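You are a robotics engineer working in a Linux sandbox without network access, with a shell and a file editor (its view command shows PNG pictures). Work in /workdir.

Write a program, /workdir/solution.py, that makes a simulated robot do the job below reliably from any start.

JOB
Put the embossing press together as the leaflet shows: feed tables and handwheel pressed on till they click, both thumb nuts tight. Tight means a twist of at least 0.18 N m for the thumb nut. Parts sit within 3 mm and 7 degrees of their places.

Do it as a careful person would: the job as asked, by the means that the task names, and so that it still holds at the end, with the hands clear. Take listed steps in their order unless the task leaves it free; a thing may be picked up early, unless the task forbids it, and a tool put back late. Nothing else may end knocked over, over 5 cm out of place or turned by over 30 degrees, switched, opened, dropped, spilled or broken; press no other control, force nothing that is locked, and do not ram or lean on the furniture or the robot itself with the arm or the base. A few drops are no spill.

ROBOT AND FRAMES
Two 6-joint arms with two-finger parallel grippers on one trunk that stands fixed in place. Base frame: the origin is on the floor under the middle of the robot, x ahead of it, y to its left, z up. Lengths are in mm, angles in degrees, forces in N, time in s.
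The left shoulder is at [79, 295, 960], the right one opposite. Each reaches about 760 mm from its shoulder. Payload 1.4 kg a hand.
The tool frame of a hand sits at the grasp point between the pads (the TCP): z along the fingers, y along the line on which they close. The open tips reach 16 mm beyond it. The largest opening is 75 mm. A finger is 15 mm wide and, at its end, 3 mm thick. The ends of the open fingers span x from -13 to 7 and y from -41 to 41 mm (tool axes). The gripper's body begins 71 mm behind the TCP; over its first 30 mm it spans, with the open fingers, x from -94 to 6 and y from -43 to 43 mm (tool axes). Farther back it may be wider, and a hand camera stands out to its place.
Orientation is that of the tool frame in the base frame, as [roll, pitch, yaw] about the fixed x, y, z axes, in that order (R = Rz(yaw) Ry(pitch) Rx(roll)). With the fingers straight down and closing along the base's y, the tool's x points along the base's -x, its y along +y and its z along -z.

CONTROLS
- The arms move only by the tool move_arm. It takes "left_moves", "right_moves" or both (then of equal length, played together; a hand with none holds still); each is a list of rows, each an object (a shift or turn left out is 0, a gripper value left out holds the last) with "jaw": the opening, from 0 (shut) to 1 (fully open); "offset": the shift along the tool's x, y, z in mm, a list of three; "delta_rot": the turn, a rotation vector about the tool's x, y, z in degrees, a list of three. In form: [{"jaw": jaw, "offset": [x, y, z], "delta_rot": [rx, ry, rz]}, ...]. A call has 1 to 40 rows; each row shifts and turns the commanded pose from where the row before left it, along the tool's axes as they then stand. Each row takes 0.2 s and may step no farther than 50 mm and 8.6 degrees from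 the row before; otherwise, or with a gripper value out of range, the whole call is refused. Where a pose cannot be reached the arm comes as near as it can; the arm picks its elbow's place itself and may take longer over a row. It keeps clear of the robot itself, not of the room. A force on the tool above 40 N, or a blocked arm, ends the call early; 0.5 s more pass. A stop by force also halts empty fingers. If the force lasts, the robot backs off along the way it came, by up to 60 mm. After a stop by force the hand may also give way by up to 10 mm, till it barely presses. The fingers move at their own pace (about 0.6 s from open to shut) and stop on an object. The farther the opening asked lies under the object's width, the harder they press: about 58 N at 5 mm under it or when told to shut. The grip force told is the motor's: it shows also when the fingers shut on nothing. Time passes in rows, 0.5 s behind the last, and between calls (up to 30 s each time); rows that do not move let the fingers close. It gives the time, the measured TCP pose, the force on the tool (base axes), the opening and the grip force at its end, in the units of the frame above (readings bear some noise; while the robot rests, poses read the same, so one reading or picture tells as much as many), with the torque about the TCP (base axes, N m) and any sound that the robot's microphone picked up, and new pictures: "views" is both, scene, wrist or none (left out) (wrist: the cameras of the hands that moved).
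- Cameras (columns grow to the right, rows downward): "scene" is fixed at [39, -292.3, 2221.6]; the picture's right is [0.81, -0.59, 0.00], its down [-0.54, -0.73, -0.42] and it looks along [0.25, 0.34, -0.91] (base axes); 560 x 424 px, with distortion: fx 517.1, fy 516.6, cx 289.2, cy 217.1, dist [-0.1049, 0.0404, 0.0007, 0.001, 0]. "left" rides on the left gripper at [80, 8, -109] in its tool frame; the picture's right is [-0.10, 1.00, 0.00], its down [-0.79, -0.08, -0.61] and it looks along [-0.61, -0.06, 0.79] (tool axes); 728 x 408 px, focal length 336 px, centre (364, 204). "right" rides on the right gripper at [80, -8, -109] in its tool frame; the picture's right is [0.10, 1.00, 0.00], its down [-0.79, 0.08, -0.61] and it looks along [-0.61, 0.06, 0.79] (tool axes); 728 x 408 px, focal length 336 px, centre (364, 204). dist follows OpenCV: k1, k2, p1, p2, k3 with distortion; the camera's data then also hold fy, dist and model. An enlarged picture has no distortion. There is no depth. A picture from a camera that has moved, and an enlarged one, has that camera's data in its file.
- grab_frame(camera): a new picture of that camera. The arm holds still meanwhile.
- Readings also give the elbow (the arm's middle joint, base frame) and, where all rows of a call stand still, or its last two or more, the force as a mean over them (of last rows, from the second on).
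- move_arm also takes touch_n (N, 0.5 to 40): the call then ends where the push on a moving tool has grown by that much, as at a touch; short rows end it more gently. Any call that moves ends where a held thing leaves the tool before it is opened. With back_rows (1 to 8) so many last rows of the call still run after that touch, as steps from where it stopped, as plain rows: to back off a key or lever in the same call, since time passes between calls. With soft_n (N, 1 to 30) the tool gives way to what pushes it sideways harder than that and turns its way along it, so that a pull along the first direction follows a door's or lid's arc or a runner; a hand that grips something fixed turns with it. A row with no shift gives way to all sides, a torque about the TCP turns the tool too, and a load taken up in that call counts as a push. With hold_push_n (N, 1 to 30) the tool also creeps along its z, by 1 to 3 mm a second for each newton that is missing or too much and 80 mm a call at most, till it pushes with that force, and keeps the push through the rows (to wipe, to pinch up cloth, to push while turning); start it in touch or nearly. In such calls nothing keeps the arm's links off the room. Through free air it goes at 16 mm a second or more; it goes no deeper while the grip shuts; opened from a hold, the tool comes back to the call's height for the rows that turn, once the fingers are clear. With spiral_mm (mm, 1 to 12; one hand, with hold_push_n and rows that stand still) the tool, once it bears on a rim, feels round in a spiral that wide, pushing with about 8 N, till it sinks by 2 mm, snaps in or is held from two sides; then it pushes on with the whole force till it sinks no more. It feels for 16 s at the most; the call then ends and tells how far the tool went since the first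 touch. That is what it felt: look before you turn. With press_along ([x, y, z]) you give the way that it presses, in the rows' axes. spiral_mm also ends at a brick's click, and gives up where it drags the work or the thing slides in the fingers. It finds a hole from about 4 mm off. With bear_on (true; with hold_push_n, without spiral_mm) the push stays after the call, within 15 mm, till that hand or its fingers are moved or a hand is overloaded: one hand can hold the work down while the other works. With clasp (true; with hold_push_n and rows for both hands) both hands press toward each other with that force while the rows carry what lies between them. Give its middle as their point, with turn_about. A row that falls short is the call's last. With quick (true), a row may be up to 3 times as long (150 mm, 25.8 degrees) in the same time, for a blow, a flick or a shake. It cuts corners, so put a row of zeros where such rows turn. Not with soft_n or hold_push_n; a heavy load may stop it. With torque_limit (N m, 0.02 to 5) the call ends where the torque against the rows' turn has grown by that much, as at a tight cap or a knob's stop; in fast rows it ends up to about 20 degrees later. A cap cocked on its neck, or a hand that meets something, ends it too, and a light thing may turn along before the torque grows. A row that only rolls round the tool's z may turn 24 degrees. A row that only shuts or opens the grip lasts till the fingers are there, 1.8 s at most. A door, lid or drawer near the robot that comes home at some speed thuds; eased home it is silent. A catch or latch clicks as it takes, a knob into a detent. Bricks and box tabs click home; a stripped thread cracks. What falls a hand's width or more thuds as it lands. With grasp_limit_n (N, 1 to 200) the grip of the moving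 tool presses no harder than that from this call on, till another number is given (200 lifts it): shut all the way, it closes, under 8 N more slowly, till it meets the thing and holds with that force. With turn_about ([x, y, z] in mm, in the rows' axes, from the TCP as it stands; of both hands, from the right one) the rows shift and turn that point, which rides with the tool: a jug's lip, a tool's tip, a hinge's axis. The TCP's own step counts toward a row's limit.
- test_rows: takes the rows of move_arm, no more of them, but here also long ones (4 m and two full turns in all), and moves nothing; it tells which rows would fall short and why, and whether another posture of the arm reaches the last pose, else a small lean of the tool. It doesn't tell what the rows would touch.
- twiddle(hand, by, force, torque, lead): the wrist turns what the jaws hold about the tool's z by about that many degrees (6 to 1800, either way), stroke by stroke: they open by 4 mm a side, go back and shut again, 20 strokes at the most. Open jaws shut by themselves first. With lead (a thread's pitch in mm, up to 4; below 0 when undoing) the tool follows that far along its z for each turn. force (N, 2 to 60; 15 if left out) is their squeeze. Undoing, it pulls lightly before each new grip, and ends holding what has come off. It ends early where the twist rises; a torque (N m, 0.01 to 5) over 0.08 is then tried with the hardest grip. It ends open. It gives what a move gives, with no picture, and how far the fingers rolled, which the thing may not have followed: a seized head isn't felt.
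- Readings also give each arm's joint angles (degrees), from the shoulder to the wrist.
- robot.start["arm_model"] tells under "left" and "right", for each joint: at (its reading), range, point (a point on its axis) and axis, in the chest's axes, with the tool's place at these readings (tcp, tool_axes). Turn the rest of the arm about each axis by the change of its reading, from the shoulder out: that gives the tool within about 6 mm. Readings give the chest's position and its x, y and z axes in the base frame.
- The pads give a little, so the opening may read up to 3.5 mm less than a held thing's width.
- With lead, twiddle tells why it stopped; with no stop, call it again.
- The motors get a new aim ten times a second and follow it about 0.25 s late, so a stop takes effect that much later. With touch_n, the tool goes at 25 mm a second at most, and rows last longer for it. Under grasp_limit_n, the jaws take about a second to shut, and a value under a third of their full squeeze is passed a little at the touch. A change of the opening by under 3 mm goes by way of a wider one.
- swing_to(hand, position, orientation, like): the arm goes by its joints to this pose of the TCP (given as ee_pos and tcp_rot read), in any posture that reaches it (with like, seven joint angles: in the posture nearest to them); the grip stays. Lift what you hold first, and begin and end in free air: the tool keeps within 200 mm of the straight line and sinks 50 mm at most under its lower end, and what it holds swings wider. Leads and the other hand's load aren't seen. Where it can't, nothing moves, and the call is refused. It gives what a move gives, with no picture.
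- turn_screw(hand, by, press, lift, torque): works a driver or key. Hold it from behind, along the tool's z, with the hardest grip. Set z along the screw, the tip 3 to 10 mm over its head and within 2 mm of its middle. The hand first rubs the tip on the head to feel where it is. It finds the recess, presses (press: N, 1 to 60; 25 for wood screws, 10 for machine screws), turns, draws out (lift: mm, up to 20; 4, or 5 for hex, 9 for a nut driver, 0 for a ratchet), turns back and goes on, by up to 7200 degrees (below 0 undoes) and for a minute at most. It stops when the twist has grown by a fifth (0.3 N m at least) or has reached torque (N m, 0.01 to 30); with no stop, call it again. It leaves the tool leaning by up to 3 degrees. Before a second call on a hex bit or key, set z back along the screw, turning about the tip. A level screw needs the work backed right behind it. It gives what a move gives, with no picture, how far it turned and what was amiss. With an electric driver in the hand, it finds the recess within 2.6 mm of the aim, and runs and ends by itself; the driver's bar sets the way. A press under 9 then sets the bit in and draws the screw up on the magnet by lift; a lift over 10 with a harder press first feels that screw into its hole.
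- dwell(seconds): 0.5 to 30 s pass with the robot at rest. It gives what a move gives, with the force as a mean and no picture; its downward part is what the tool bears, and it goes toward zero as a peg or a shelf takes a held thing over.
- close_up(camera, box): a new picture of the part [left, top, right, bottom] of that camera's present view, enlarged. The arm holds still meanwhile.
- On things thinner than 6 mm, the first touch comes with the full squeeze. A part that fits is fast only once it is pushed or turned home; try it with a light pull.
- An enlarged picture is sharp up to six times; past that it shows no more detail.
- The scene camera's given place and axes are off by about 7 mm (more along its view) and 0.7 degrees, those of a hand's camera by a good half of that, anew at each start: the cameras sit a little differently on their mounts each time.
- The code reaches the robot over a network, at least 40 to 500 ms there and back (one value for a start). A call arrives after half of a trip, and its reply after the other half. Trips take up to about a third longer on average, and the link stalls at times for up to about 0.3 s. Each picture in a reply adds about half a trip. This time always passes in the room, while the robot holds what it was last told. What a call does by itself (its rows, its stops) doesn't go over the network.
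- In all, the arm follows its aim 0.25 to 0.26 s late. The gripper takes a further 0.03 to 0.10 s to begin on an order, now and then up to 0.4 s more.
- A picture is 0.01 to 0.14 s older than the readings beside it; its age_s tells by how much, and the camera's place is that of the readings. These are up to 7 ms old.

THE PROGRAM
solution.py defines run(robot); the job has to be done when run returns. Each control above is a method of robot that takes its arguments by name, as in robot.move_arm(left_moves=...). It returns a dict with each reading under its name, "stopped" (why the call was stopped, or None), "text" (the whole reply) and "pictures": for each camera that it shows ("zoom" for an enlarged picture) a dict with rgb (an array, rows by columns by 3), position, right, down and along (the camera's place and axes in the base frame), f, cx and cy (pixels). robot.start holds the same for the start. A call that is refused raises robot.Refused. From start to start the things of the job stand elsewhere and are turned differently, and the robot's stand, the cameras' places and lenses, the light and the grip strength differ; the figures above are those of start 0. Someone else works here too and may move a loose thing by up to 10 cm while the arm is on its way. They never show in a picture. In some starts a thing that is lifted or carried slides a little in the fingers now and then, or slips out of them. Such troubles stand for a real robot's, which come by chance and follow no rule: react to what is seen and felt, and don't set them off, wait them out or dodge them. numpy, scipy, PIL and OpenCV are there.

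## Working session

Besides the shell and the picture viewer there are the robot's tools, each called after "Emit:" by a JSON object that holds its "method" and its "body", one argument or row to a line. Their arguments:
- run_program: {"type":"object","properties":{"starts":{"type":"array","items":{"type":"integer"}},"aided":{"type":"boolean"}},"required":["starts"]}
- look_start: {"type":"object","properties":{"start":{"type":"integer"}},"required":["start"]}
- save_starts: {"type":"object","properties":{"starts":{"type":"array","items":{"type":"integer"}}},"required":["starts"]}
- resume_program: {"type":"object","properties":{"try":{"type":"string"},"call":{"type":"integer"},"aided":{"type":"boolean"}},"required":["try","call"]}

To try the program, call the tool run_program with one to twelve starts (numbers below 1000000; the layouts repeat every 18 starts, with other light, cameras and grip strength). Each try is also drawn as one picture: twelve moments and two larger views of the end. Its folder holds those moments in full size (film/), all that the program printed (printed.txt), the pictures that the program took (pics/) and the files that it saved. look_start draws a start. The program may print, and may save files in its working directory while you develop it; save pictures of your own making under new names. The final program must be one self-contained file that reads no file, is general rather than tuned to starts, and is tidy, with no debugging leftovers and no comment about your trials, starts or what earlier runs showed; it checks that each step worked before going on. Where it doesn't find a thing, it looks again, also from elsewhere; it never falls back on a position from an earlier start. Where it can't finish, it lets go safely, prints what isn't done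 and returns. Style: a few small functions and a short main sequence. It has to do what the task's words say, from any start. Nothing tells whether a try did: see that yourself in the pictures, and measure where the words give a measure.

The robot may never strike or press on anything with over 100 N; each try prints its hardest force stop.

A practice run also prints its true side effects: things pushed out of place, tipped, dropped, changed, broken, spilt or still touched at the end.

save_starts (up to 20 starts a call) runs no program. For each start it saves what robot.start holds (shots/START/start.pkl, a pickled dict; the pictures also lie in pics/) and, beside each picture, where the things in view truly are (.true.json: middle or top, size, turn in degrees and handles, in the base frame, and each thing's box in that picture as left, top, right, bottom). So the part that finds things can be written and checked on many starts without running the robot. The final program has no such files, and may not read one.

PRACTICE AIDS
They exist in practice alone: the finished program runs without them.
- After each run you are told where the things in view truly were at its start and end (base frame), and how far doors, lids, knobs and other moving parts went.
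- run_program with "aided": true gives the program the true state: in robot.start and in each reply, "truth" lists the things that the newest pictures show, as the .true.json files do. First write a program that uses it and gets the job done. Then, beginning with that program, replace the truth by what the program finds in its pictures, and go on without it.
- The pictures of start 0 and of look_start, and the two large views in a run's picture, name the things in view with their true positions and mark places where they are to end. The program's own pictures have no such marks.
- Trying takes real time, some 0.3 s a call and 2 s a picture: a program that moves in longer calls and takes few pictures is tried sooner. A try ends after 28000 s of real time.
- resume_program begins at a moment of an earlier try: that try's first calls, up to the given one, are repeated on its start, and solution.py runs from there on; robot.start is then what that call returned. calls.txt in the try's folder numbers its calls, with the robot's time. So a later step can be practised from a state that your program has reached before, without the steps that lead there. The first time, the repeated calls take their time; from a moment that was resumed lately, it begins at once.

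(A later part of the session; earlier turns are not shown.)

```bash
cd /workdir; cat src/60_scene.py src/70_handling.py
```

```text
# ---------------------------------------------------------------- what is where

KIT = {"bridge": 1, "wheel": 1, "brass": 1, "table": 2, "steel": 1, "nut": 2, "block": 2}
CRADLED = ("bridge", "wheel", "brass", "steel")
WORKPLACE = np.array([440, 0, BOARD_HEIGHT])    # in front of the robot
STATIONS = [(0, -10, 150, 0), (1, -10, -210, 0), (1, 20, -120, 70), (0, 20, 120, -70), (1, -60, -30, 0), (0, -60, 0, 0),
            (1, 20, -280, -60), (0, 0, 220, 50), (1, 60, -200, 100), (0, 60, 0, -100)]   # hand, x and y on the board, yaw


class Scene:
    """The hands, and all that they have found."""

    def __init__(self, robot):
        self.hands = [Hand(robot, side) for side in ("left", "right")]
        self.board, self.frame, self.press = Part("board", None), Part("frame", None), SHAPES["frame"]
        self.loose, self.seated, self.rests, self.sightings = [], [], [], []
        self.job = self.trouble = None      # the fitting under way, and what has yet to be mended
        self.done = []                      # the fittings before it
        self.vain = 0                       # searches in a row that left a part missing

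    @property
    def aside(self):
        """A search that failed is repeated from places that differ by so many mm and degrees."""
        return 25 * ((self.vain + 1) % 3 - 1)

    @property
    def enough(self):
        """The trust that a part needs when it is seen from close by. It sinks with every search that fails."""
        return max(0.6, 0.8 - 0.07 * self.vain)

    def things(self, but=None):
        """The (shape, pose) of all that stands on the table."""
        parts = [part for part in (self.frame, *self.loose) if part is not but and part.grip is None and part.T is not None]
        seated = [(part.shape, self.frame.T @ part.seat) for part in self.seated if but is not self.frame]
        return [(part.shape, part.T) for part in parts] + seated

    def obstacles(self, but=None):
        return [(SHAPES[name], self.board.T) for name in ("bench", "board", "leaflet")] + self.things(but)

    def missing(self, kind):
        return KIT[kind] - sum(part.kind == kind for part in self.loose + self.seated)

    def seat(self, part, seat):
        part.seat = seat
        self.loose.remove(part)
        self.seated.append(part)
        self.press = joined([(self.frame.shape, np.eye(4))] + [(part.shape, part.seat) for part in self.seated])

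    def forget(self, part):
        if part in self.loose and part.grip is None:
            self.loose.remove(part)
            self.job = None

    def make_way_for(self, hand):
        self.hands[hand is self.hands[0]].park()

    def visit(self, hand, target, yaw=0, distance=400):
        """Bring a hand's camera to bear on a place; tells whether it could."""
        T = hand.viewpoint(np.array(target, float), yaw, distance)
        if T is not None:
            self.make_way_for(hand)
            hand.travel(T)
        return T is not None

    def survey(self):
        """Find the board and the frame, and learn from them how far the arms misread."""
        front = sum(self.calibrate(hand) for hand in self.hands)
        if not front:
            self.board.T, self.frame.T, self.sightings, self.vain = None, None, [], self.vain + 1
            for hand in self.hands:
                hand.bias = np.zeros(6)
            raise Trouble("the press frame was not found")
        if front < 0:
            self.frame.T = self.frame.T @ turn("z", 180)
        return True

    def take_stock(self):
        self.search()
        self.rests += [(part.shape, part.T) for part in self.loose if part.kind in CRADLED]
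        return True

    def calibrate(self, hand):
        """Look at the board and the frame from several sides. Gives the evidence for the frame's front."""
        for x, y, yaw in ((0, 60, 0), (60, -60, 0), (-60, 120, -40), (0, 0, 40)):
            middle = WORKPLACE if self.board.T is None else self.board.T[:3, 3]
            if self.visit(hand, middle + [x + self.aside, y * hand.sign, 0], yaw * hand.sign + self.aside, 450):
                found = spot_board(hand.look())
                near = self.board.T is None or apart(found.T, self.board.T)[0] < 90
                if found.score > 0.4 and found.count > 190 and near and abs(found.T[2, 3] - BOARD_HEIGHT) < 50:
                    self.learn(hand, self.board, found)
                    if self.frame.T is not None or self.find_press(hand):
                        break
        evidence = 0
        for yaw in (-10, -95) if self.frame.T is not None else ():
            if self.visit(hand, self.frame.T[:3, 3] + 30 * UP, yaw * hand.sign + self.aside, 290):
                view, found = self.sight_press(hand, 30)
                if found.score > SURE + 0.05:
                    evidence += lettering(view, found.T)
                    self.learn(hand, self.frame, found)
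        return evidence

    def learn(self, hand, landmark, found):
        """Add a sighting, and adjust the joints' biases and the landmarks to all sightings."""
        spread = np.linalg.inv(found.weight / 12 + np.eye(6) * 1e-4) + np.diag(np.repeat([1.5, np.radians(0.4)], 3) ** 2)
        self.sightings.append((hand, hand.q, landmark, inv(hand.pose) @ found.T, np.linalg.cholesky(np.linalg.inv(spread)).T))
        if landmark.T is None:
            landmark.T = found.T
        marks = [mark for mark in (self.board, self.frame) if mark.T is not None]

        def unpack(x):
            x = x.reshape(-1, 6)
            return dict(zip(self.hands, x)), {mark: nudge(mark.T, step) for mark, step in zip(marks, x[2:])}

        def misfit(x):
            bias, at = unpack(x)
            errors = [root @ gap(tool_pose(q + bias[arm], arm.shoulder) @ seen, at[mark]) for arm, q, mark, seen, root in self.sightings]
            level = [(at[mark][2] - [0, 0, 1, BOARD_HEIGHT]) / [tilt, tilt, 1, 2] for mark, tilt in zip(marks, (0.001, 0.03))]
            return np.concatenate(errors + level + [bias[arm] / [1, 1, 1, 3, 3, 3] for arm in self.hands])

        start = np.concatenate([arm.bias for arm in self.hands] + [np.zeros(6)] * len(marks))
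        bias, at = unpack(least_squares(misfit, start, x_scale="jac", max_nfev=12).x)
        for arm in self.hands:
            arm.bias = bias[arm]
        for mark in marks:
            mark.T = at[mark]

    def sight_press(self, hand, reach, focus=None):
        """A picture of the press, and its fit near where it is expected."""
        view = hand.look(apply(self.frame.T, self.press.corners if focus is None else focus), 10 + reach)
        hiding = [(part.shape, hand.pose @ part.grip) for part in self.loose if part is hand.held]
        return view, locate(view, self.press, self.frame.T, reach, hiding)

    def find_press(self, hand):
        """Search the hand's view for the press; tells whether it is there."""
        for place in blobs(hand.look(), "frame", self.board.T, (), 2):
            view = hand.look(place + box(-90, 90, -90, 90, -25, 70), 0)
            found = refit(view, self.press, recognise(view, "frame", self.press, place, self.board.T, ()).T)
            if found.score > SURE + 0.05:
                flipped = self.frame.T is not None and found.T[:3, 0] @ self.frame.T[:3, 0] < 0
                self.frame.T = found.T @ turn("z", 180 * flipped)
                return True
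        return False

    def search(self, near=None):
        """Look from one place after another until no part is missing, and again from close by where there is doubt."""
        aside = self.aside
        stations = [(self.hands[k], apply(self.board.T, (x + aside, y - aside, 0)), yaw + aside) for k, x, y, yaw in STATIONS]
        if near is not None:
            stations.insert(0, (self.hands[int(near[1] < 0)], [*near[:2], BOARD_HEIGHT], aside))
        doubts, checked = [], []
        for k, (hand, target, yaw) in enumerate(stations):
            if any(map(self.missing, KIT)) and self.visit(hand, target, yaw):
                doubts += self.scan(hand)
            least = 0.3 if k == len(stations) - 1 else 0.45 if k > 3 else 0.65 if k else 1
            for trust, place, kind in sorted(doubts, key=lambda doubt: -doubt[0]):
                new = all(kind != other or np.linalg.norm(place - there) > 30 for other, there in checked)
                if least < trust < self.enough + 0.2 and new and self.missing(kind):
                    checked.append((kind, place))
                    self.look_closer(kind, place)
        self.vain = (self.vain + 1) * any(map(self.missing, KIT))

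    def scan(self, hand):
        """Examine all that has the colour of a missing part in a hand's view."""
        wide = hand.look()
        doubts = [(*self.examine(hand, wide, kind, place, self.enough + 0.2), kind)
                  for kind in KIT for place in blobs(wide, kind, self.board.T, self.things(), 8) if self.missing(kind)]
        self.rests += [(SHAPES["rest"], shift(*place[:2], BOARD_HEIGHT))
                       for place in blobs(wide, "rest", self.board.T, self.things() + self.rests, 4)]
        return doubts

    def look_closer(self, kind, place):
        for hand, yaw in product(self.hands[::1 if place[1] > 0 else -1], (0, -70)):
            if self.visit(hand, place, yaw * hand.sign + self.aside, 290):
                trust, place = self.examine(hand, hand.look(), kind, place, self.enough)
                if not 0.4 < trust < self.enough or yaw:
                    return

    def examine(self, hand, wide, kind, place, enough):
        """Look at a place enlarged, and take note of a part that is clearly there. Gives the trust in it and its place."""
        shape, known, ends = SHAPES[kind], self.things() + [TRUNK], LOOKS[kind].ends
        view = hand.look(place + box(-1, 1, -1, 1, -0.3, 0.3) * (shape.radius + 10), 5)
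        found = recognise(view, kind, shape, place, self.board.T, known)
        T, plain = ends(view, found.T) if ends else (found.T, True)
        hanging = floor_gap(shape, T, self.board.T)
        T = raised_along_sight(view, T, -hanging)
        if abs(hanging) > 22 or clearance(shape, T, self.things(), 1) < -3:
            return 0, place
        trust = min(belief(view, kind, found, known, board_colour(wide, self.board.T)), np.inf if plain else 0.66)
        if trust >= enough:
            self.loose.append(Part(kind, T))
        return trust, apply(T, shape.middle)


# ---------------------------------------------------------------- picking and placing

def plan_seating(scene, part, seats, limit):
    """The cheapest move of a part straight into one of these seats."""
    kind, frame = KINDS[part.kind], scene.frame.T
    way, goals = frame[:3, :3] @ kind.way, np.array([frame @ seat @ stance for seat in seats for stance in kind.stances])
    lifts = [way * height for height in (kind.release, kind.release + 12, kind.entry + 14)]
    prices = dict.fromkeys(scene.hands, 0)
    for hand in prices if part.kind == "nut" else ():
        lengths = np.repeat([len(stroke(hand, frame @ seat)) for seat in seats], len(kind.stances))
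        prices[hand] = np.where(lengths > 9, ((29 - lengths) / 3) ** 2, np.inf)
    move = plan_move(part, working_grasps(part.kind), goals, prices, lifts, scene.obstacles(part), limit, kind.roll)
    move.seat = move.hand and inv(frame) @ move.goal
    return move


def layings(scene, part, rests=(LEVEL,), others=()):
    """Poses in which a part may be laid on the bare board: some way apart, in front of the robot or toward its own side."""
    taken, side = [*scene.things(part), *scene.rests, *others], 200 * np.sign(part.T[1, 3])
    spots = apply(scene.board.T, list(product(range(-88, 89, 22), range(-264, 265, 22), [0])))
    yaw, poses = heading(scene.frame.T), []
    for aside, rest in product((0, 45, -45, 90), rests):
        T, chosen = lying(part.shape, turn("z", yaw + aside) @ rest, 0), []
        room = np.array([clearance(part.shape, moved(T, spot), taken, 45) for spot in spots])
        room = np.minimum(room, np.linalg.norm(spots - scene.frame.T[:3, 3], axis=1) - 80 - min(part.shape.half[:2]))
        for y in (0, side) * 3:
            cost = (45 - room).clip(min=0) * 6 + np.linalg.norm(spots[:, :2] - [340, y], axis=1)
            chosen += islice((spots[k] for k in np.argsort(cost)
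                              if room[k] > 10 and all(np.linalg.norm(spots[k] - spot) > 50 for spot in chosen)), 1)
        poses += [moved(T, spot) for spot in chosen]
    return [moved(T, -UP * floor_gap(part.shape, T, scene.board.T)) for T in poses]


def plan_staging(scene, part, seats, limit):
    """The cheapest move of a part to a bare place from which it goes in at less than the limit, or failing that onto another side."""
    kind, goals, prices, start = KINDS[part.kind], [], [], part.T
    tips = [LEVEL] + [turn(axis, degrees) for axis in "xy" for degrees in (14, -14) if start[2, 2] < 0.5]
    for part.T in layings(scene, part):
        onward, floor = plan_seating(scene, part, seats, limit).cost, apply(part.T, part.shape.corners)[:, 2].min()
        for tip, stance in product(tips, kind.stances) if onward < np.inf else ():
            goals.append(moved(lying(part.shape, pose(R=part.T[:3, :3]) @ tip @ stance, floor), [*part.T[:2, 3], 0]))
            prices.append(onward + 3 * (tip is not LEVEL))
    part.T = start
    if start[2, 2] < -0.5:
        sides = layings(scene, part, [turn(axis, degrees) for axis in "xy" for degrees in (100, -100)])
        goals, prices = goals + sides, prices + [40] * len(sides)
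    return plan_move(part, grasps(part.kind), goals, dict.fromkeys(scene.hands, prices), [0 * UP, 30 * UP], scene.obstacles(part))


def cheapest(moves):
    return min(moves, key=lambda move: move.cost, default=Move())


def choose(scene, kind, seats):
    """The next move for a part of this kind: straight in if that is comfortable, else by way of the board."""
    parts = [part for part in scene.loose if part.kind == kind]
    if not parts:
        raise Trouble(f"no {kind} was found")
    direct = cheapest(plan_seating(scene, part, seats, np.inf) for part in parts)
    if direct.hand and direct.cost < KINDS[kind].comfort + 8 * direct.part.laid:
        return direct
    staging = cheapest(plan_staging(scene, part, seats, min(18, direct.cost - 5)) for part in parts)
    if not staging.hand and not direct.hand:
        raise Lost(parts[0], f"no {kind} can be reached")
    return staging if staging.hand else direct


def look_before_picking(scene, move):
    """Measure from close by where a part lies. One that has no cradle may prove to lie otherwise than it seemed."""
    part, known, look = move.part, scene.things(move.part) + [TRUNK], LOOKS[move.part.kind]
    shape = scene.press if part is scene.frame else part.shape
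    view = move.hand.look(apply(move.start, shape.corners), 35)
    found = locate(view, shape, move.start, 18, known, (10, 10, 8, 5, 5, 8))
    if part.kind not in ("frame", *CRADLED):
        other = recognise(view, part.kind, shape, found.T[:3, 3], scene.board.T, known)
        if merit(view, shape, other, known) > 1.12 * merit(view, shape, found, known):
            found = other
    if found.score < look.sure or merit(view, shape, found, known) < 0.5 * look.clear:
        raise Lost(part, f"the {part.kind} is not where it was")
    part.T = min((found.T @ stance for stance in KINDS[part.kind].stances), key=lambda T: apart(T, move.start)[1])
    distance, degrees = apart(part.T, move.start)
    if distance > 17 or degrees > 14:
        part.T = raised_along_sight(view, part.T, max(0, -floor_gap(shape, part.T, scene.board.T)))
        raise Trouble(f"the {part.kind} lies otherwise than it seemed")


def pick(scene, move):
    """Take a part and make sure that it is held."""
    hand, part, grasp = move.hand, move.part, move.grasp
    across = (move.start @ grasp.take)[:3, 1]
    way = unit(UP - across * across[2])
    scene.make_way_for(hand)
    hand.descend(moved(move.start @ grasp.take, way * HOVER), grasp.opening)
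    look_before_picking(scene, move)
    hand.land(part.T @ grasp.take, 2, way, up=10, side=1, tolerance=2)
    hand.jaws(0)
    if not -3.5 < hand.width - grasp.width < 2:
        hand.jaws(grasp.opening)
        raise Lost(part, f"the fingers missed the {part.kind}")
    part.grip, hand.held, hand.heard = inv(grasp.T), part, ""
    part.grip[[0, 2], 3] = (inv(hand.pose) @ part.T)[[0, 2], 3]
    return way


def lift(hand, way):
    hand.glide([moved(hand.pose, way * 24)], 6)
    hand.rise()


def let_go(hand, opening, borne=True):
    """Hand the weight over to what bears the part, open, and draw the fingers out straight."""
    part, hand.held = hand.held, None
    part.T, part.grip, here = hand.pose @ part.grip, None, hand.pose
    if borne:
        hand.glide([here] * 3)
    hand.jaws(opening)
    hand.glide([moved(here, UP * 30)], 4)


def put_down(hand, goal):
    """Set the held part on the board."""
    tool = goal @ inv(hand.held.grip)
    hand.descend(moved(tool, UP * 8))
    hand.glide([moved(tool, -UP * 3)], 2)
    part = hand.held
    let_go(hand, min(75, hand.width + 14))
    part.T, part.laid = goal, part.laid + 1


def lay_down(scene, hand):
    """Set the held part on a bare place, upright if it can be, else the way it hangs."""
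    hand.rise()
    part, hanging = hand.held, pose(R=(hand.pose @ hand.held.grip)[:3, :3])
    for rest, stances in ((LEVEL, KINDS[part.kind].stances), (hanging, [LEVEL])):
        goals = np.array([T @ stance for T in layings(scene, part, [rest]) for stance in stances]).reshape(-1, 4, 4)
        tools = goals @ inv(part.grip)
        _, k = roomiest(hand, tools, strain(hand, tools, [0 * UP, 30 * UP]), np.inf, [0 * UP], (round(hand.width) + 14,), scene.obstacles())
        if k is not None:
            return put_down(hand, goals[k])
    put_down(hand, part.T)


def frame_discomfort(scene, T):
    """How awkward it is to work on a frame that stands so. Best it is near both arms and turned toward the right one."""
    middle, *studs = (np.array([np.linalg.norm(point[:2] - hand.shoulder[:2]) for hand in scene.hands])
                      for point in apply(T, [(0, 0, 0), (50, 13.5, 0), (-50, -13.5, 0)]))
    yaw, costs = heading(T), []
    for price, scales, handiest in ((4, (20, 60), -118), (0, (60, 20), -62)):
        skew = abs((yaw - handiest + 90) % 180 - 90)
        excess = np.r_[(middle - 445) / scales, (np.min(studs, axis=1) - 465) / 12, (350 - T[0, 3]) / 50, (skew - 13) / 13]
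        costs.append(price + (excess.clip(min=0) ** 2).sum())
    return min(costs) + (yaw > 0)


def shut_off(scene, part, T):
    """Whether a frame that stands so blocks the handiest grasps of a part that lies far off or close beside it."""
    berth = [(SHAPES["berth"], T)]
    far = all(np.linalg.norm(part.T[:2, 3] - hand.shoulder[:2]) > 560 for hand in scene.hands)
    if not far and clearance(part.shape, part.T, berth, 40) >= 40:
        return False
    choices, lifts, obstacles = grasps(part.kind), [0 * UP, HOVER * UP], [(SHAPES["bench"], scene.board.T)] + berth
    tools = np.unique([(part.T @ stance @ grasp.take).round(4) + 0 for stance in KINDS[part.kind].stances for grasp in choices], axis=0)
    return all(roomiest(hand, tools, strain(hand, tools, lifts), np.inf, lifts, (choices[0].opening,), obstacles)[1] is None
               for hand in scene.hands)


def skidding(scene, T, grasp):
    """How the frame is led over a place: eased up, raised against its droop, and tipped so that its feet pass over the board's edge."""
    tip = 4.5 * np.clip((T[0, 3] - scene.board.T[0, 3]) / 30, -1, 1)
    return shift(*T[:2, 3], BOARD_HEIGHT + 8) @ turn("y", -tip) @ turn("z", heading(T)) @ turn("y", 2.5 * np.sign(grasp.T[0, 3]))


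def plan_slide(scene, ignored=()):
    """The cost, the move and the path that bring the frame, which is too heavy to lift, to a handier place, if there is one."""
    frame, fixed = scene.frame, [(SHAPES[name], scene.board.T) for name in ("bench", "board", "leaflet")]
    parts = [(part.shape, part.T) for part in scene.loose if part not in ignored]

    def hindrance(T):
        return 30 * sum(shut_off(scene, part, T) for part in scene.loose if part not in ignored)

    goals = [scene.board.T @ shift(x, y, 0.8) @ turn("z", yaw)
             for x, y, yaw in product(range(-77, 78, 14), range(-168, 169, 14), (-105, -90, -75, -60, -45, 105, 120, 135))]
    goals = [T for T in goals if np.dot(apart(T, frame.T), (1, 2)) > 24]
    costs = [frame_discomfort(scene, T) + np.dot(apart(T, frame.T), (0.004, 0.008)) for T in goals]
    choice = frame_discomfort(scene, frame.T) + hindrance(frame.T) - 1.5, None, None
    least = min(6, clearance(frame.shape, frame.T, parts + scene.rests))
    for k in np.argsort(costs):
        if costs[k] >= choice[0]:
            break
        room, way = clearance(frame.shape, goals[k], parts + scene.rests, 45), between(frame.T, goals[k], 11, 6)
        cost = costs[k] + ((45 - room) / 16) ** 2
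        if (room > 8 and cost < choice[0] - 0.2 and all(clearance(frame.shape, T, parts + scene.rests, 6) >= least for T in way)
                and (cost := cost + hindrance(goals[k])) < choice[0] - 0.2):
            move = plan_move(frame, working_grasps("frame"), goals[k], dict.fromkeys(scene.hands, 0), [0 * UP, 30 * UP], fixed + parts)
            path = move.hand and np.array([skidding(scene, T, move.grasp) for T in [frame.T, *way]])
            if move.hand and move.hand.margin(path @ move.grasp.T).min() > 2:
                choice = cost, move, path
    return choice


def plan_clearing(scene, cost):
    """The move that takes a small part out of the frame's way, if that gains enough against this cost."""
    small = [part for part in scene.loose if part.shape.radius < 25]
    least, slid, _ = plan_slide(scene, small)
    if not small or not slid or least > cost - (4 if scene.seated else 20):
        return Move()
    berth, moves = [(SHAPES["berth"], slid.goal)], []
    for part in small:
        if clearance(part.shape, part.T, berth, 20) < 20 or shut_off(scene, part, slid.goal):
            goals = [T @ stance for T in layings(scene, part, others=berth) if clearance(part.shape, T, berth, 30) >= 30
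                     for stance in KINDS[part.kind].stances]
            prices = dict.fromkeys(scene.hands, [np.linalg.norm(T[:2, 3] - [340, 0]) / 25 + (T[0, 3] - 340) / 15 for T in goals])
            moves.append(plan_move(part, grasps(part.kind), goals, prices, [0 * UP, 30 * UP], scene.obstacles(part)))
    return cheapest(moves)


def set_frame_down(scene, hand):
    """Lower the frame onto the board where it hangs, and let go. The arm stalls when the board takes the weight."""
    T = hand.pose @ scene.frame.grip
    with suppress(Trouble):
        hand.glide([moved(hand.pose, UP * min(0, scene.board.T[2, 3] - 1.5 - T[2, 3]))], 5)
    let_go(hand, hand.width + KINDS["frame"].slack)


def slide_frame(scene, move, path):
    """Lead the frame along a path, and on by as much as its friction has held it back."""
    hand = move.hand
    pick(scene, move)
    tools = [T @ inv(scene.frame.grip) for T in [*path, move.goal]]
    with suppress(Trouble):
        hand.glide([hand.pose, hand.pose, *tools[:-1]], 12, 7)
        beyond = gap(tools[-1], hand.pose)[:3].clip(-15, 15) * [0.7, 0.7, 0]
        hand.glide([moved(T, beyond) for T in tools[-2:]], 12, 7)
    set_frame_down(scene, hand)
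    refind_press(scene, hand)


def position_frame(scene):
    """One move toward a place where the arms reach all the frame's seats. Tells whether it stands well enough."""
    cost, move, path = plan_slide(scene)
    clearing = plan_clearing(scene, cost)
    if clearing.hand:
        lift(clearing.hand, pick(scene, clearing))
        put_down(clearing.hand, clearing.goal)
    elif move:
        slide_frame(scene, move, path)
    return not (clearing.hand or move)


def refind_press(scene, hand):
    """Look for the press where it was, and then all over the board."""
    for arm, yaw, distance in ((hand, 0, 290), *product(scene.hands, (-10, -70), [400])):
        if scene.visit(arm, scene.frame.T[:3, 3] + 30 * UP, yaw * arm.sign, distance):
            found = scene.sight_press(arm, 25)[1]
            if found.score > SURE + 0.05:
                scene.frame.T = found.T
                return
            if scene.find_press(arm):
                return
    raise Trouble("the press was not found")
```

```bash
cd /workdir; cat src/80_fitting.py src/90_main.py; cat dev/build.sh dev/x.sh dev/sum.sh dev/ed.py
```

```text
# ---------------------------------------------------------------- putting parts in

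TIGHT = 0.42        # N m as read at the wrist, whose own friction is up to 0.1
LIGHT_GRIP = 8      # N: enough to run a nut down, too little to strip it
PRESSING_HEIGHT = 20.2      # of a grasp over a feed table's seat, at which the fingertips are on its top
# Strokes of the inner finger against a block's flange or on the roller's barrel: opening, depth and outward reach.
SETTLING = [(28, 0, 6), (50, 7, -6), (28, 0, 7), (28, 1, 8), (50, 9, -8), (28, 1, 8), (28, 2, 9)]
ASIDE = [(0, 0), (1.2, 0), (-1.2, 0), (0, 1.2), (0, -1.2), (2.4, 0), (-2.4, 0), (0, 0)]


class Fitting:
    """A part on its way into its seat."""

    def __init__(self, scene, move):
        self.scene, self.hand, self.part, self.grasp, self.seat = scene, move.hand, move.part, move.grasp, move.seat
        self.kind, self.surroundings = KINDS[self.part.kind], scene.press
        self.level = 0      # how high over its seat the part stands once it is let go

    @property
    def way(self):
        return self.scene.frame.T[:3, :3] @ self.kind.way

    def place(self, height):
        """The part's pose at a height over its seat."""
        return moved(self.scene.frame.T @ self.seat, self.way * height)

    def tool(self, height):
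        return self.place(height) @ inv(self.part.grip)

    def height(self, T=None):
        """How far a pose, or else the held part, is from the seat along the way in."""
        return gap(self.hand.pose @ self.part.grip if T is None else T, self.place(0))[:3] @ self.way

    def slope(self, T):
        return np.degrees(abs(T[:3, 0] @ self.way))

    def gauge(self, reach=5):
        """Measure in one picture how the part sits in the fingers and where the press stands."""
        scene, hand, shape = self.scene, self.hand, self.part.shape
        press, held, axes = [(scene.press, scene.frame.T)], hand.pose @ self.part.grip, hand.pose[:3, :3]
        view = hand.look(np.vstack([apply(held, shape.corners), apply(scene.frame.T, box(-60, 60, -50, 50, 12, 70))]), reach)
        starts = [(0, 0, 0), (2.5, 2, 0), (-2.5, -2, 0), (2, -2.5, 0), (-2, 2.5, 0)] + [(0, 0, 7), (0, 0, -7)] * (reach > 8)
        found = best(fit(view, shape, nudge(held, np.r_[axes @ (x, 0, z), axes[:, 1] * np.radians(tilt)]), (3, 1, 3, 1.5, 6, 2.5),
                         axes, press, (8, 4, 2, 1.2), expected=held) for x, z, tilt in starts)
        frame = locate(view, scene.press, scene.frame.T, reach, [(shape, found.T)])
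        if found.score < 0.4 or frame.score < 0.4:
            raise Trouble(f"the {self.part.kind} can't be made out over the press")
        self.part.grip, scene.frame.T = inv(hand.pose) @ found.T, frame.T

    def approach(self):
        """Bring the part to just short of the press, with a look on the way down."""
        def short():
            return moved(self.tool(self.kind.entry + 13), UP * 25 * (1 - self.way[2]))

        self.hand.travel(self.hand.raised(short()))
        found = self.scene.sight_press(self.hand, 18)[1]
        if found.count > 300 and found.score > SURE + 0.05:
            self.scene.frame.T = found.T
        elif found.count > 300 and found.score < SURE - 0.05:
            refind_press(self.scene, self.hand)
            self.scene.make_way_for(self.hand)
        self.hand.descend(short())
        self.gauge(18)
        if self.hand.margin(self.tool(self.kind.release), STRETCHED) < 0:
            raise Trouble(f"the {self.part.kind} has shifted in the fingers")

    def hover(self, goal):
        """Come to a pose that depends on the measurements, until these agree."""
        for _ in range(3):
            self.hand.land(goal(), 3, self.way, up=6)
            self.gauge()
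            miss = gap(goal(), self.hand.pose)[:3]
            if np.linalg.norm(miss - self.way * (miss @ self.way)) < 1:
                return

    def back_out(self, height):
        self.hand.glide([moved(self.hand.pose, self.way * max(0, height - self.height()))], 4)

    def peck(self):
        """Lower the part lightly, a little to one side each time that it meets the rim. Yields each time that it is in."""
        for ahead, across in ASIDE:
            y = self.hand.pose[:3, 1]
            aside = ahead * np.cross(self.way, y) + across * y
            self.hover(lambda: moved(self.tool(self.kind.entry + 2.5), aside))
            self.hand.glide([moved(self.tool(self.kind.sunk - 3), aside)], 2, push=-1.5 * self.way)
            if self.height() < self.kind.sunk:
                yield
            self.back_out(self.kind.entry + 3)
        raise Trouble(f"the {self.part.kind} does not go in")

    def press(self):
        """Push harder and harder until it clicks."""
        here = self.hand.pose
        for force in (3, 6, 9, 13, 18):
            if not self.hand.clicked:
                self.hand.glide([here] * 3, push=-force * self.way, rest=1)

    def holds(self):
        """Pull lightly; tells whether the press holds the part."""
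        here = self.hand.pose
        self.hand.glide([moved(here, 4 * self.way)], 2, push=1.5 * self.way, rest=1)
        return gap(self.hand.pose, here)[:3] @ self.way < 2.5

    def draw_out(self):
        """Take the held part clear of the press; tells whether it came."""
        if apart(self.hand.pose, self.tool(0))[0] < self.kind.entry + 8:
            if self.hand.clicked or self.holds():
                return False
            self.back_out(self.kind.entry + 13)
        return True

    def release(self):
        """The steel roller has to slide down the slots by itself: between the feed tables the fingers would prise these off."""
        self.level = self.height() * (self.part.kind == "nut")
        let_go(self.hand, min(75, self.grasp.width + self.kind.slack), borne=self.part.kind != "steel")

    def sight(self, reach, doubt=(2, 2, 3, 2, 2, 2), focus=None):
        """Look at the press and at the part that has been let go in it. Gives its pose if it shows."""
        scene = self.scene
        view, frame = scene.sight_press(self.hand, reach, focus)
        if frame.score > 0.4 and frame.count > 150:
            scene.frame.T = frame.T
        screens = [(self.surroundings, scene.frame.T)]
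        found = best(fit(view, self.part.shape, self.place(self.level + up) @ twist, doubt, screens=screens)
                     for up, twist in product((0, 3), self.kind.twists))
        return found.T if found.score > 0.4 and found.count > 40 else None

    def sightings(self):
        """The poses in which the part shows, from where the hand is and then from other sides."""
        seen = False
        for yaw in (None, -70, 0, 70):
            if yaw is None or self.scene.visit(self.hand, self.place(0)[:3, 3], yaw * self.hand.sign, 260):
                T = self.sight(5 if apart(self.hand.pose, self.place(0))[0] < 70 else 18)
                if T is not None:
                    self.part.T, seen = T, True
                    yield T
        if not seen:
            raise Lost(self.part, f"the {self.part.kind} is not in the press")


def insert_table(job):
    next(job.peck())
    job.release()


def press_table(job):
    """Press it home from above with the fingertips."""
    hand, top = job.hand, job.place(PRESSING_HEIGHT) @ job.grasp.T
    hand.jaws(6)
    hand.descend(moved(top, UP * 4), tries=2, tolerance=1.5)
    hand.glide([top], 2)
    job.press()
    hand.glide([moved(top, UP * 20)], 4)


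def click_table(job):
    for _ in range(2):
        if not job.hand.clicked:
            press_table(job)
    if not job.hand.clicked:
        next(job.sightings())
        raise Misfit("the feed table does not click")


def secure_tables(scene):
    """Press the feed tables home again if one has been heard to pop off. Tells whether all clicks hold."""
    def sound():
        return sum(hand.clicks for hand in scene.hands) >= sum(part.kind in ("table", "wheel") for part in scene.seated)

    for part in scene.seated:
        if part.kind == "table" and not sound():
            top = Part("table", scene.frame.T @ part.seat @ shift(z=PRESSING_HEIGHT))
            move = plan_move(top, working_grasps("table"), top.T @ np.array(HALF_TURNS), dict.fromkeys(scene.hands, 0),
                             [0 * UP, HOVER * UP], scene.obstacles())
            if move.hand:
                move.seat = inv(scene.frame.T) @ move.goal @ shift(z=-PRESSING_HEIGHT)
                job, move.hand.heard = Fitting(scene, move), ""
                scene.make_way_for(job.hand)
                job.hand.descend(moved(move.goal @ move.grasp.T, UP * 20), 60)
                job.sight(18)
                press_table(job)
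    return sound()


def insert_roller(job):
    """Lead it in with its near end low, so that its collars find their way between the uprights."""
    def dipped(height, back, degrees=6):
        T = job.place(height)
        near = T[:3, 0] * np.sign(T[:3, 0] @ job.hand.pose[:3, 0])
        end = T[:3, 3] + 43 * near
        return pose(end - back * near) @ spin(np.cross(UP, near) * np.radians(degrees)) @ pose(-end) @ job.tool(height)

    entry = job.kind.entry
    for _ in range(3):
        job.hover(lambda: dipped(entry + 2, 3))
        job.hand.glide([dipped(entry - 8, 3), dipped(entry - 9, -2.5)], 2)
        job.hand.glide([dipped(entry - 20, -2, 4), job.tool(job.kind.release + 1)], 4)
        job.gauge()
        if job.height() < job.kind.release + 6 and apart(job.hand.pose, job.tool(0))[1] < 4:
            return job.release()
        job.back_out(entry + 6)
    raise Trouble(f"the {job.part.kind} roller does not go in")


def insert_loosely(job):
    """A bearing block or the bridge."""
    for _ in job.peck():
        job.hand.glide([job.tool(job.kind.release)], 4)
        if job.height() < job.kind.release + 4:
            return job.release()


def confirm(job):
    """See that a part that nothing holds sits level in its place."""
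    for T in islice(job.sightings(), 2):
        if apart(T, job.place(0))[0] < 3.3 and job.slope(T) < (1.5 if job.part.kind in ("steel", "brass") else 5):
            return
    raise Misfit(f"the {job.part.kind} does not sit right")


def settle_block(job):
    """While it stands cocked on the steel roller's collar, nudge it outward or draw the roller from under it."""
    hand, outward = job.hand, job.scene.frame.T[:3, 0] * np.sign(job.seat[0, 3])
    for opening, lower, reach in SETTLING:
        if job.slope(next(job.sightings())) < 5:
            break
        tool = job.place(job.kind.release) @ job.grasp.T
        low = moved(tool, -lower * UP)
        hand.jaws(opening)
        hand.descend(tool, tries=2, side=1)
        hand.glide([low, moved(low, reach * outward)], 1.5, rest=1)
        hand.glide([moved(tool, min(reach, 0) * outward + up * UP) for up in (0, 25)], 3)
    confirm(job)


def start_nut(job):
    """Turn it on its stud until the thread has taken it."""
    hand = job.hand
    for _ in job.peck():
        tools = np.array([job.place(job.height()) @ turn("z", -yaw) @ inv(job.part.grip) for yaw in np.arange(0, 300, 7.5)])
        tools = list(tools[:max(2, np.argmax(hand.margin(tools, STRETCHED) < 5))])
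        hand.glide(tools[1:], 20, 8, push=-1.5 * UP, rest=1)
        here = hand.pose
        if job.holds():
            hand.glide([here] * 2)
            job.level = job.height()
            job.part.T, job.part.grip, hand.held = hand.pose @ job.part.grip, None, None
            return
        hand.glide([moved(here, 8 * UP)])
        hand.glide([moved(T, 8 * UP) for T in tools[::-1]], 20, 8)


def wind_back(job):
    """Open, go back to the start of a stroke and look how high the nut stands. Gives the stroke."""
    hand, opening = job.hand, job.grasp.width + job.kind.slack
    if apart(hand.pose, job.place(job.level))[0] > 25:
        job.level = job.height(next(job.sightings()))
        hand.descend(nut_stroke(job)[0], opening)
    hand.jaws(opening)
    tools = nut_stroke(job)
    hand.glide([T for T in tools[::-1] if hand.solve(T)[5] < hand.q[5]] or tools[:1], 20, 8)
    hand.trim += 0.5 * (hand.solve(tools[0]) - hand.q)
    T = job.sight(8, (0.5, 0.5, 3, 2, 2, 10), apply(job.seat, box(-35, 35, -35, 35, -40, 15)))
    if T is None:
        raise Trouble("the thumb nut does not show on its stud")
    job.level, job.part.T = job.height(T), T
    return nut_stroke(job)


def nut_stroke(job):
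    tools = stroke(job.hand, job.place(job.level))
    if len(tools) < 4:
        raise Trouble("the thumb nut is out of reach")
    return tools


def tighten(job):
    """Turn slowly with the full grip; tells whether the twist came up."""
    hand, stud = job.hand, job.place(0)
    hand.jaws(0)
    T, lead = hand.pose, joints(hand.aim, hand.shoulder) - hand.q
    while hand.margin(T, STRETCHED) > 3 and apart(T, hand.pose)[1] < 10:
        degrees = np.clip((TIGHT + 0.05 - hand.torque[2]) / np.radians(STIFFNESS[5] / 1000), 0.7, 2.5)
        T = stud @ turn("z", -degrees) @ inv(stud) @ T
        hand.follow([tool_pose(hand.solve(T) + lead, hand.shoulder)], rest=1)
        if hand.torque[2] > TIGHT:
            hand.glide([hand.pose] * 2)
            return True
    return False


def drive_nut(job):
    """Run it down with a light grip, stroke by stroke, and tighten it by measure."""
    hand = job.hand
    for _ in range(30):
        before, tools = job.level, wind_back(job)
        hand.glide(tools[:1] * 2)
        if before - job.level > 0.3 or job.level > 2:
            hand.jaws(0, LIGHT_GRIP)
            with suppress(Trouble):     # the fingers slip round a nut that is down
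                hand.glide(tools[1:], 20, 8, push=-UP, rest=1)
        elif tighten(job):
            hand.jaws(job.grasp.width + job.kind.slack)
            return hand.glide([moved(hand.pose, 30 * UP)], 4)
    raise Trouble("the thumb nut does not get tight")


def retighten(job):
    """Try the first nut once more, since the bridge may settle under it while the other is tightened."""
    job.scene.make_way_for(job.hand)
    job.scene.visit(job.hand, job.place(0)[:3, 3], 0, 260)
    drive_nut(job)
    return True


def insert_wheel(job):
    """Slide it onto the stub and push until it clicks."""
    for _ in job.peck():
        job.hand.glide([job.tool(0)], 2)
        job.press()
        if job.hand.clicked:
            return job.release()


def confirm_click(job):
    if not job.hand.clicked:
        raise Lost(job.part, f"the {job.part.kind} has not clicked")


# ---------------------------------------------------------------- the job

@dataclass
class Step:
    """A step of the leaflet: `insert` ends with the part let go in the press, `finish` makes sure of it."""
    title: str
    kind: str
    insert: Callable
    finish: Callable
    seats: list


def both(seat):
    return [seat, turn("z", 180) @ seat]


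STEPS = [Step("feed tables", "table", insert_table, click_table, both(shift(0, 37.1, 27.5))),
         Step("steel roller", "steel", insert_roller, confirm, [shift(z=30.2)]),
         Step("bearing blocks", "block", insert_loosely, settle_block, both(shift(50, 0, 44.7))),
         Step("brass roller", "brass", insert_roller, confirm, [shift(z=59.2)]),
         Step("bridge bar", "bridge", insert_loosely, confirm, [shift(z=77.2)]),
         Step("thumb nuts", "nut", start_nut, drive_nut, both(shift(50, 13.5, 95.2))),
         Step("handwheel", "wheel", insert_wheel, confirm_click, [shift(75, 0, 30.2)])]


def free_seats(scene, step):
    return [seat for seat in step.seats if all(apart(seat, part.seat)[0] > 5 for part in scene.seated)]


def install(scene, step):
    """One move: a part goes into a free seat, or to where it can be taken better. Tells whether the step is done."""
    if not scene.job:
        move = choose(scene, step.kind, free_seats(scene, step))
        lift(move.hand, pick(scene, move))
        if move.seat is None:
            put_down(move.hand, move.goal)
            return False
        scene.job = Fitting(scene, move)
        scene.job.approach()
        step.insert(scene.job)
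    step.finish(scene.job)
    scene.seat(scene.job.part, scene.job.seat)
    scene.done.append(scene.job)
    scene.job = None
    return not free_seats(scene, step)


def free_hand(scene, hand):
    """Let go of whatever a hand holds, where it is safe, and lift the hand clear."""
    hand.note(hand.robot.dwell(seconds=0.5))
    part = hand.held
    if part is scene.frame:
        set_frame_down(scene, hand)
    elif part and hand.empty:
        part.T, part.grip, hand.held = hand.pose @ part.grip, None, None
        if not scene.job or apart(part.T, scene.job.place(0))[0] > 80:
            scene.forget(part)
    elif part and scene.job and not scene.job.draw_out():
        scene.job.release()
    elif part:
        scene.job = None
        lay_down(scene, hand)
    elif hand.squeeze > 3:
        hand.jaws(hand.width + 14)
    hand.rise()


def recover(scene):
    """Get back to a state that is known."""
    trouble, hand = scene.trouble, min(scene.hands, key=lambda hand: hand.parked)
    where = hand.pose[:3, 3]
    if isinstance(trouble, Misfit):
        scene.job = None
    if isinstance(trouble, Lost):
        scene.forget(trouble.part)
    for arm in scene.hands:
        free_hand(scene, arm)
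    if scene.frame.T is not None:
        refind_press(scene, hand)
        scene.search(where)
    scene.trouble = None


def persist(scene, action, tries):
    """Repeat an action until it reports that its work is done, with a recovery after each trouble."""
    for _ in range(tries):
        try:
            if scene.trouble:
                recover(scene)
            if action():
                return True
        except Exception as trouble:
            print(f"Trouble: {trouble}.")
            scene.trouble = trouble
    return False


def withdraw(scene):
    for hand in scene.hands:
        for _ in range(3):
            with suppress(Exception):
                if not hand.parked:
                    free_hand(scene, hand)
                    hand.park()


def carry_out(scene, step):
    """Do a step of the leaflet; tells whether it and all before it hold."""
    if step.kind in ("table", "steel"):
        persist(scene, lambda: position_frame(scene), 9)
    if not persist(scene, lambda: install(scene, step), 16):
        return False
    if step.kind == "nut" and not persist(scene, lambda: retighten(scene.done[-2]), 3):
        print("The first thumb nut could not be tried again.")
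    return persist(scene, lambda: secure_tables(scene), 3)


def run(robot):
    scene, todo = Scene(robot), list(STEPS)
    if persist(scene, scene.survey, 3) and persist(scene, scene.take_stock, 3):
        while todo and carry_out(scene, todo[0]):
            todo.pop(0)
    withdraw(scene)
    print(f"Not done: {', '.join(step.title for step in todo)}." if todo else "The press is put together.")
#!/bin/bash
# dev/lib.py = library only; solution.py = library + given experiment (or the real main)
cd /workdir; cat src/[0-8]*.py > dev/lib.py; cat dev/lib.py ${1:-src/90_main.py} > solution.py
#!/bin/bash
# solution.py = whole program + logging + experiment files
cd /workdir; cat src/[0-9]*.py > dev/lib.py; cat dev/lib.py dev/dbg.py "$@" > solution.py; python3 -m py_compile solution.py
#!/bin/bash
# one line per start: events
for d in $(ls -d /workdir/runs/$1_start* | sort -V); do
python3 - $d <<'P'
import sys,re
out=[];t=0
for l in open(sys.argv[1]+'/log.txt'):
    m=re.match(r'\s*(\d+) #(\d+) (.*)',l)
    if not m:
        if 'Error' in l: out.append('CRASH '+l.strip()[:100])
        continue
    t,c,x=m.groups()
    if x.startswith('SEATED'): out.append(x[7:9].upper())
    elif x.startswith('PICK'):
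        if 'STAGE' in x: out.append('>'+x[5:7])
    elif x.startswith('TROUBLE'): out.append(f'[#{c} '+re.sub(r'the |stopped in row \d+ \(\w+ hand\): |; .*','',x[8:].split(' | ')[0])[:48]+']')
    elif x.startswith('CLOSER'): out.append('?'+x[7:9])
    elif 'heard' in x and re.search('thud|crack|pop',x): out.append('!'+re.search('thud|crack|pop',x).group(0)+'#'+c)
print(sys.argv[1].split('start')[1],f'{t}s',' '.join(out))
P
done
import glob
def sub(a,b,n=1):
    hits=[f for f in sorted(glob.glob('/workdir/src/*.py')) if a in open(f).read()]
    assert len(hits)==1 and open(hits[0]).read().count(a)==n,(a[:80],hits)
    s=open(hits[0]).read(); open(hits[0],'w').write(s.replace(a,b))
def cut(a,z,b):
    """replace from a up to (not including) z"""
    hits=[f for f in sorted(glob.glob('/workdir/src/*.py')) if a in open(f).read()]
    assert len(hits)==1,(a,hits); s=open(hits[0]).read(); assert s.count(a)==1,a
    i=s.index(a); j=s.index(z,i+1) if z else len(s); open(hits[0],'w').write(s[:i]+b+s[j:])
```

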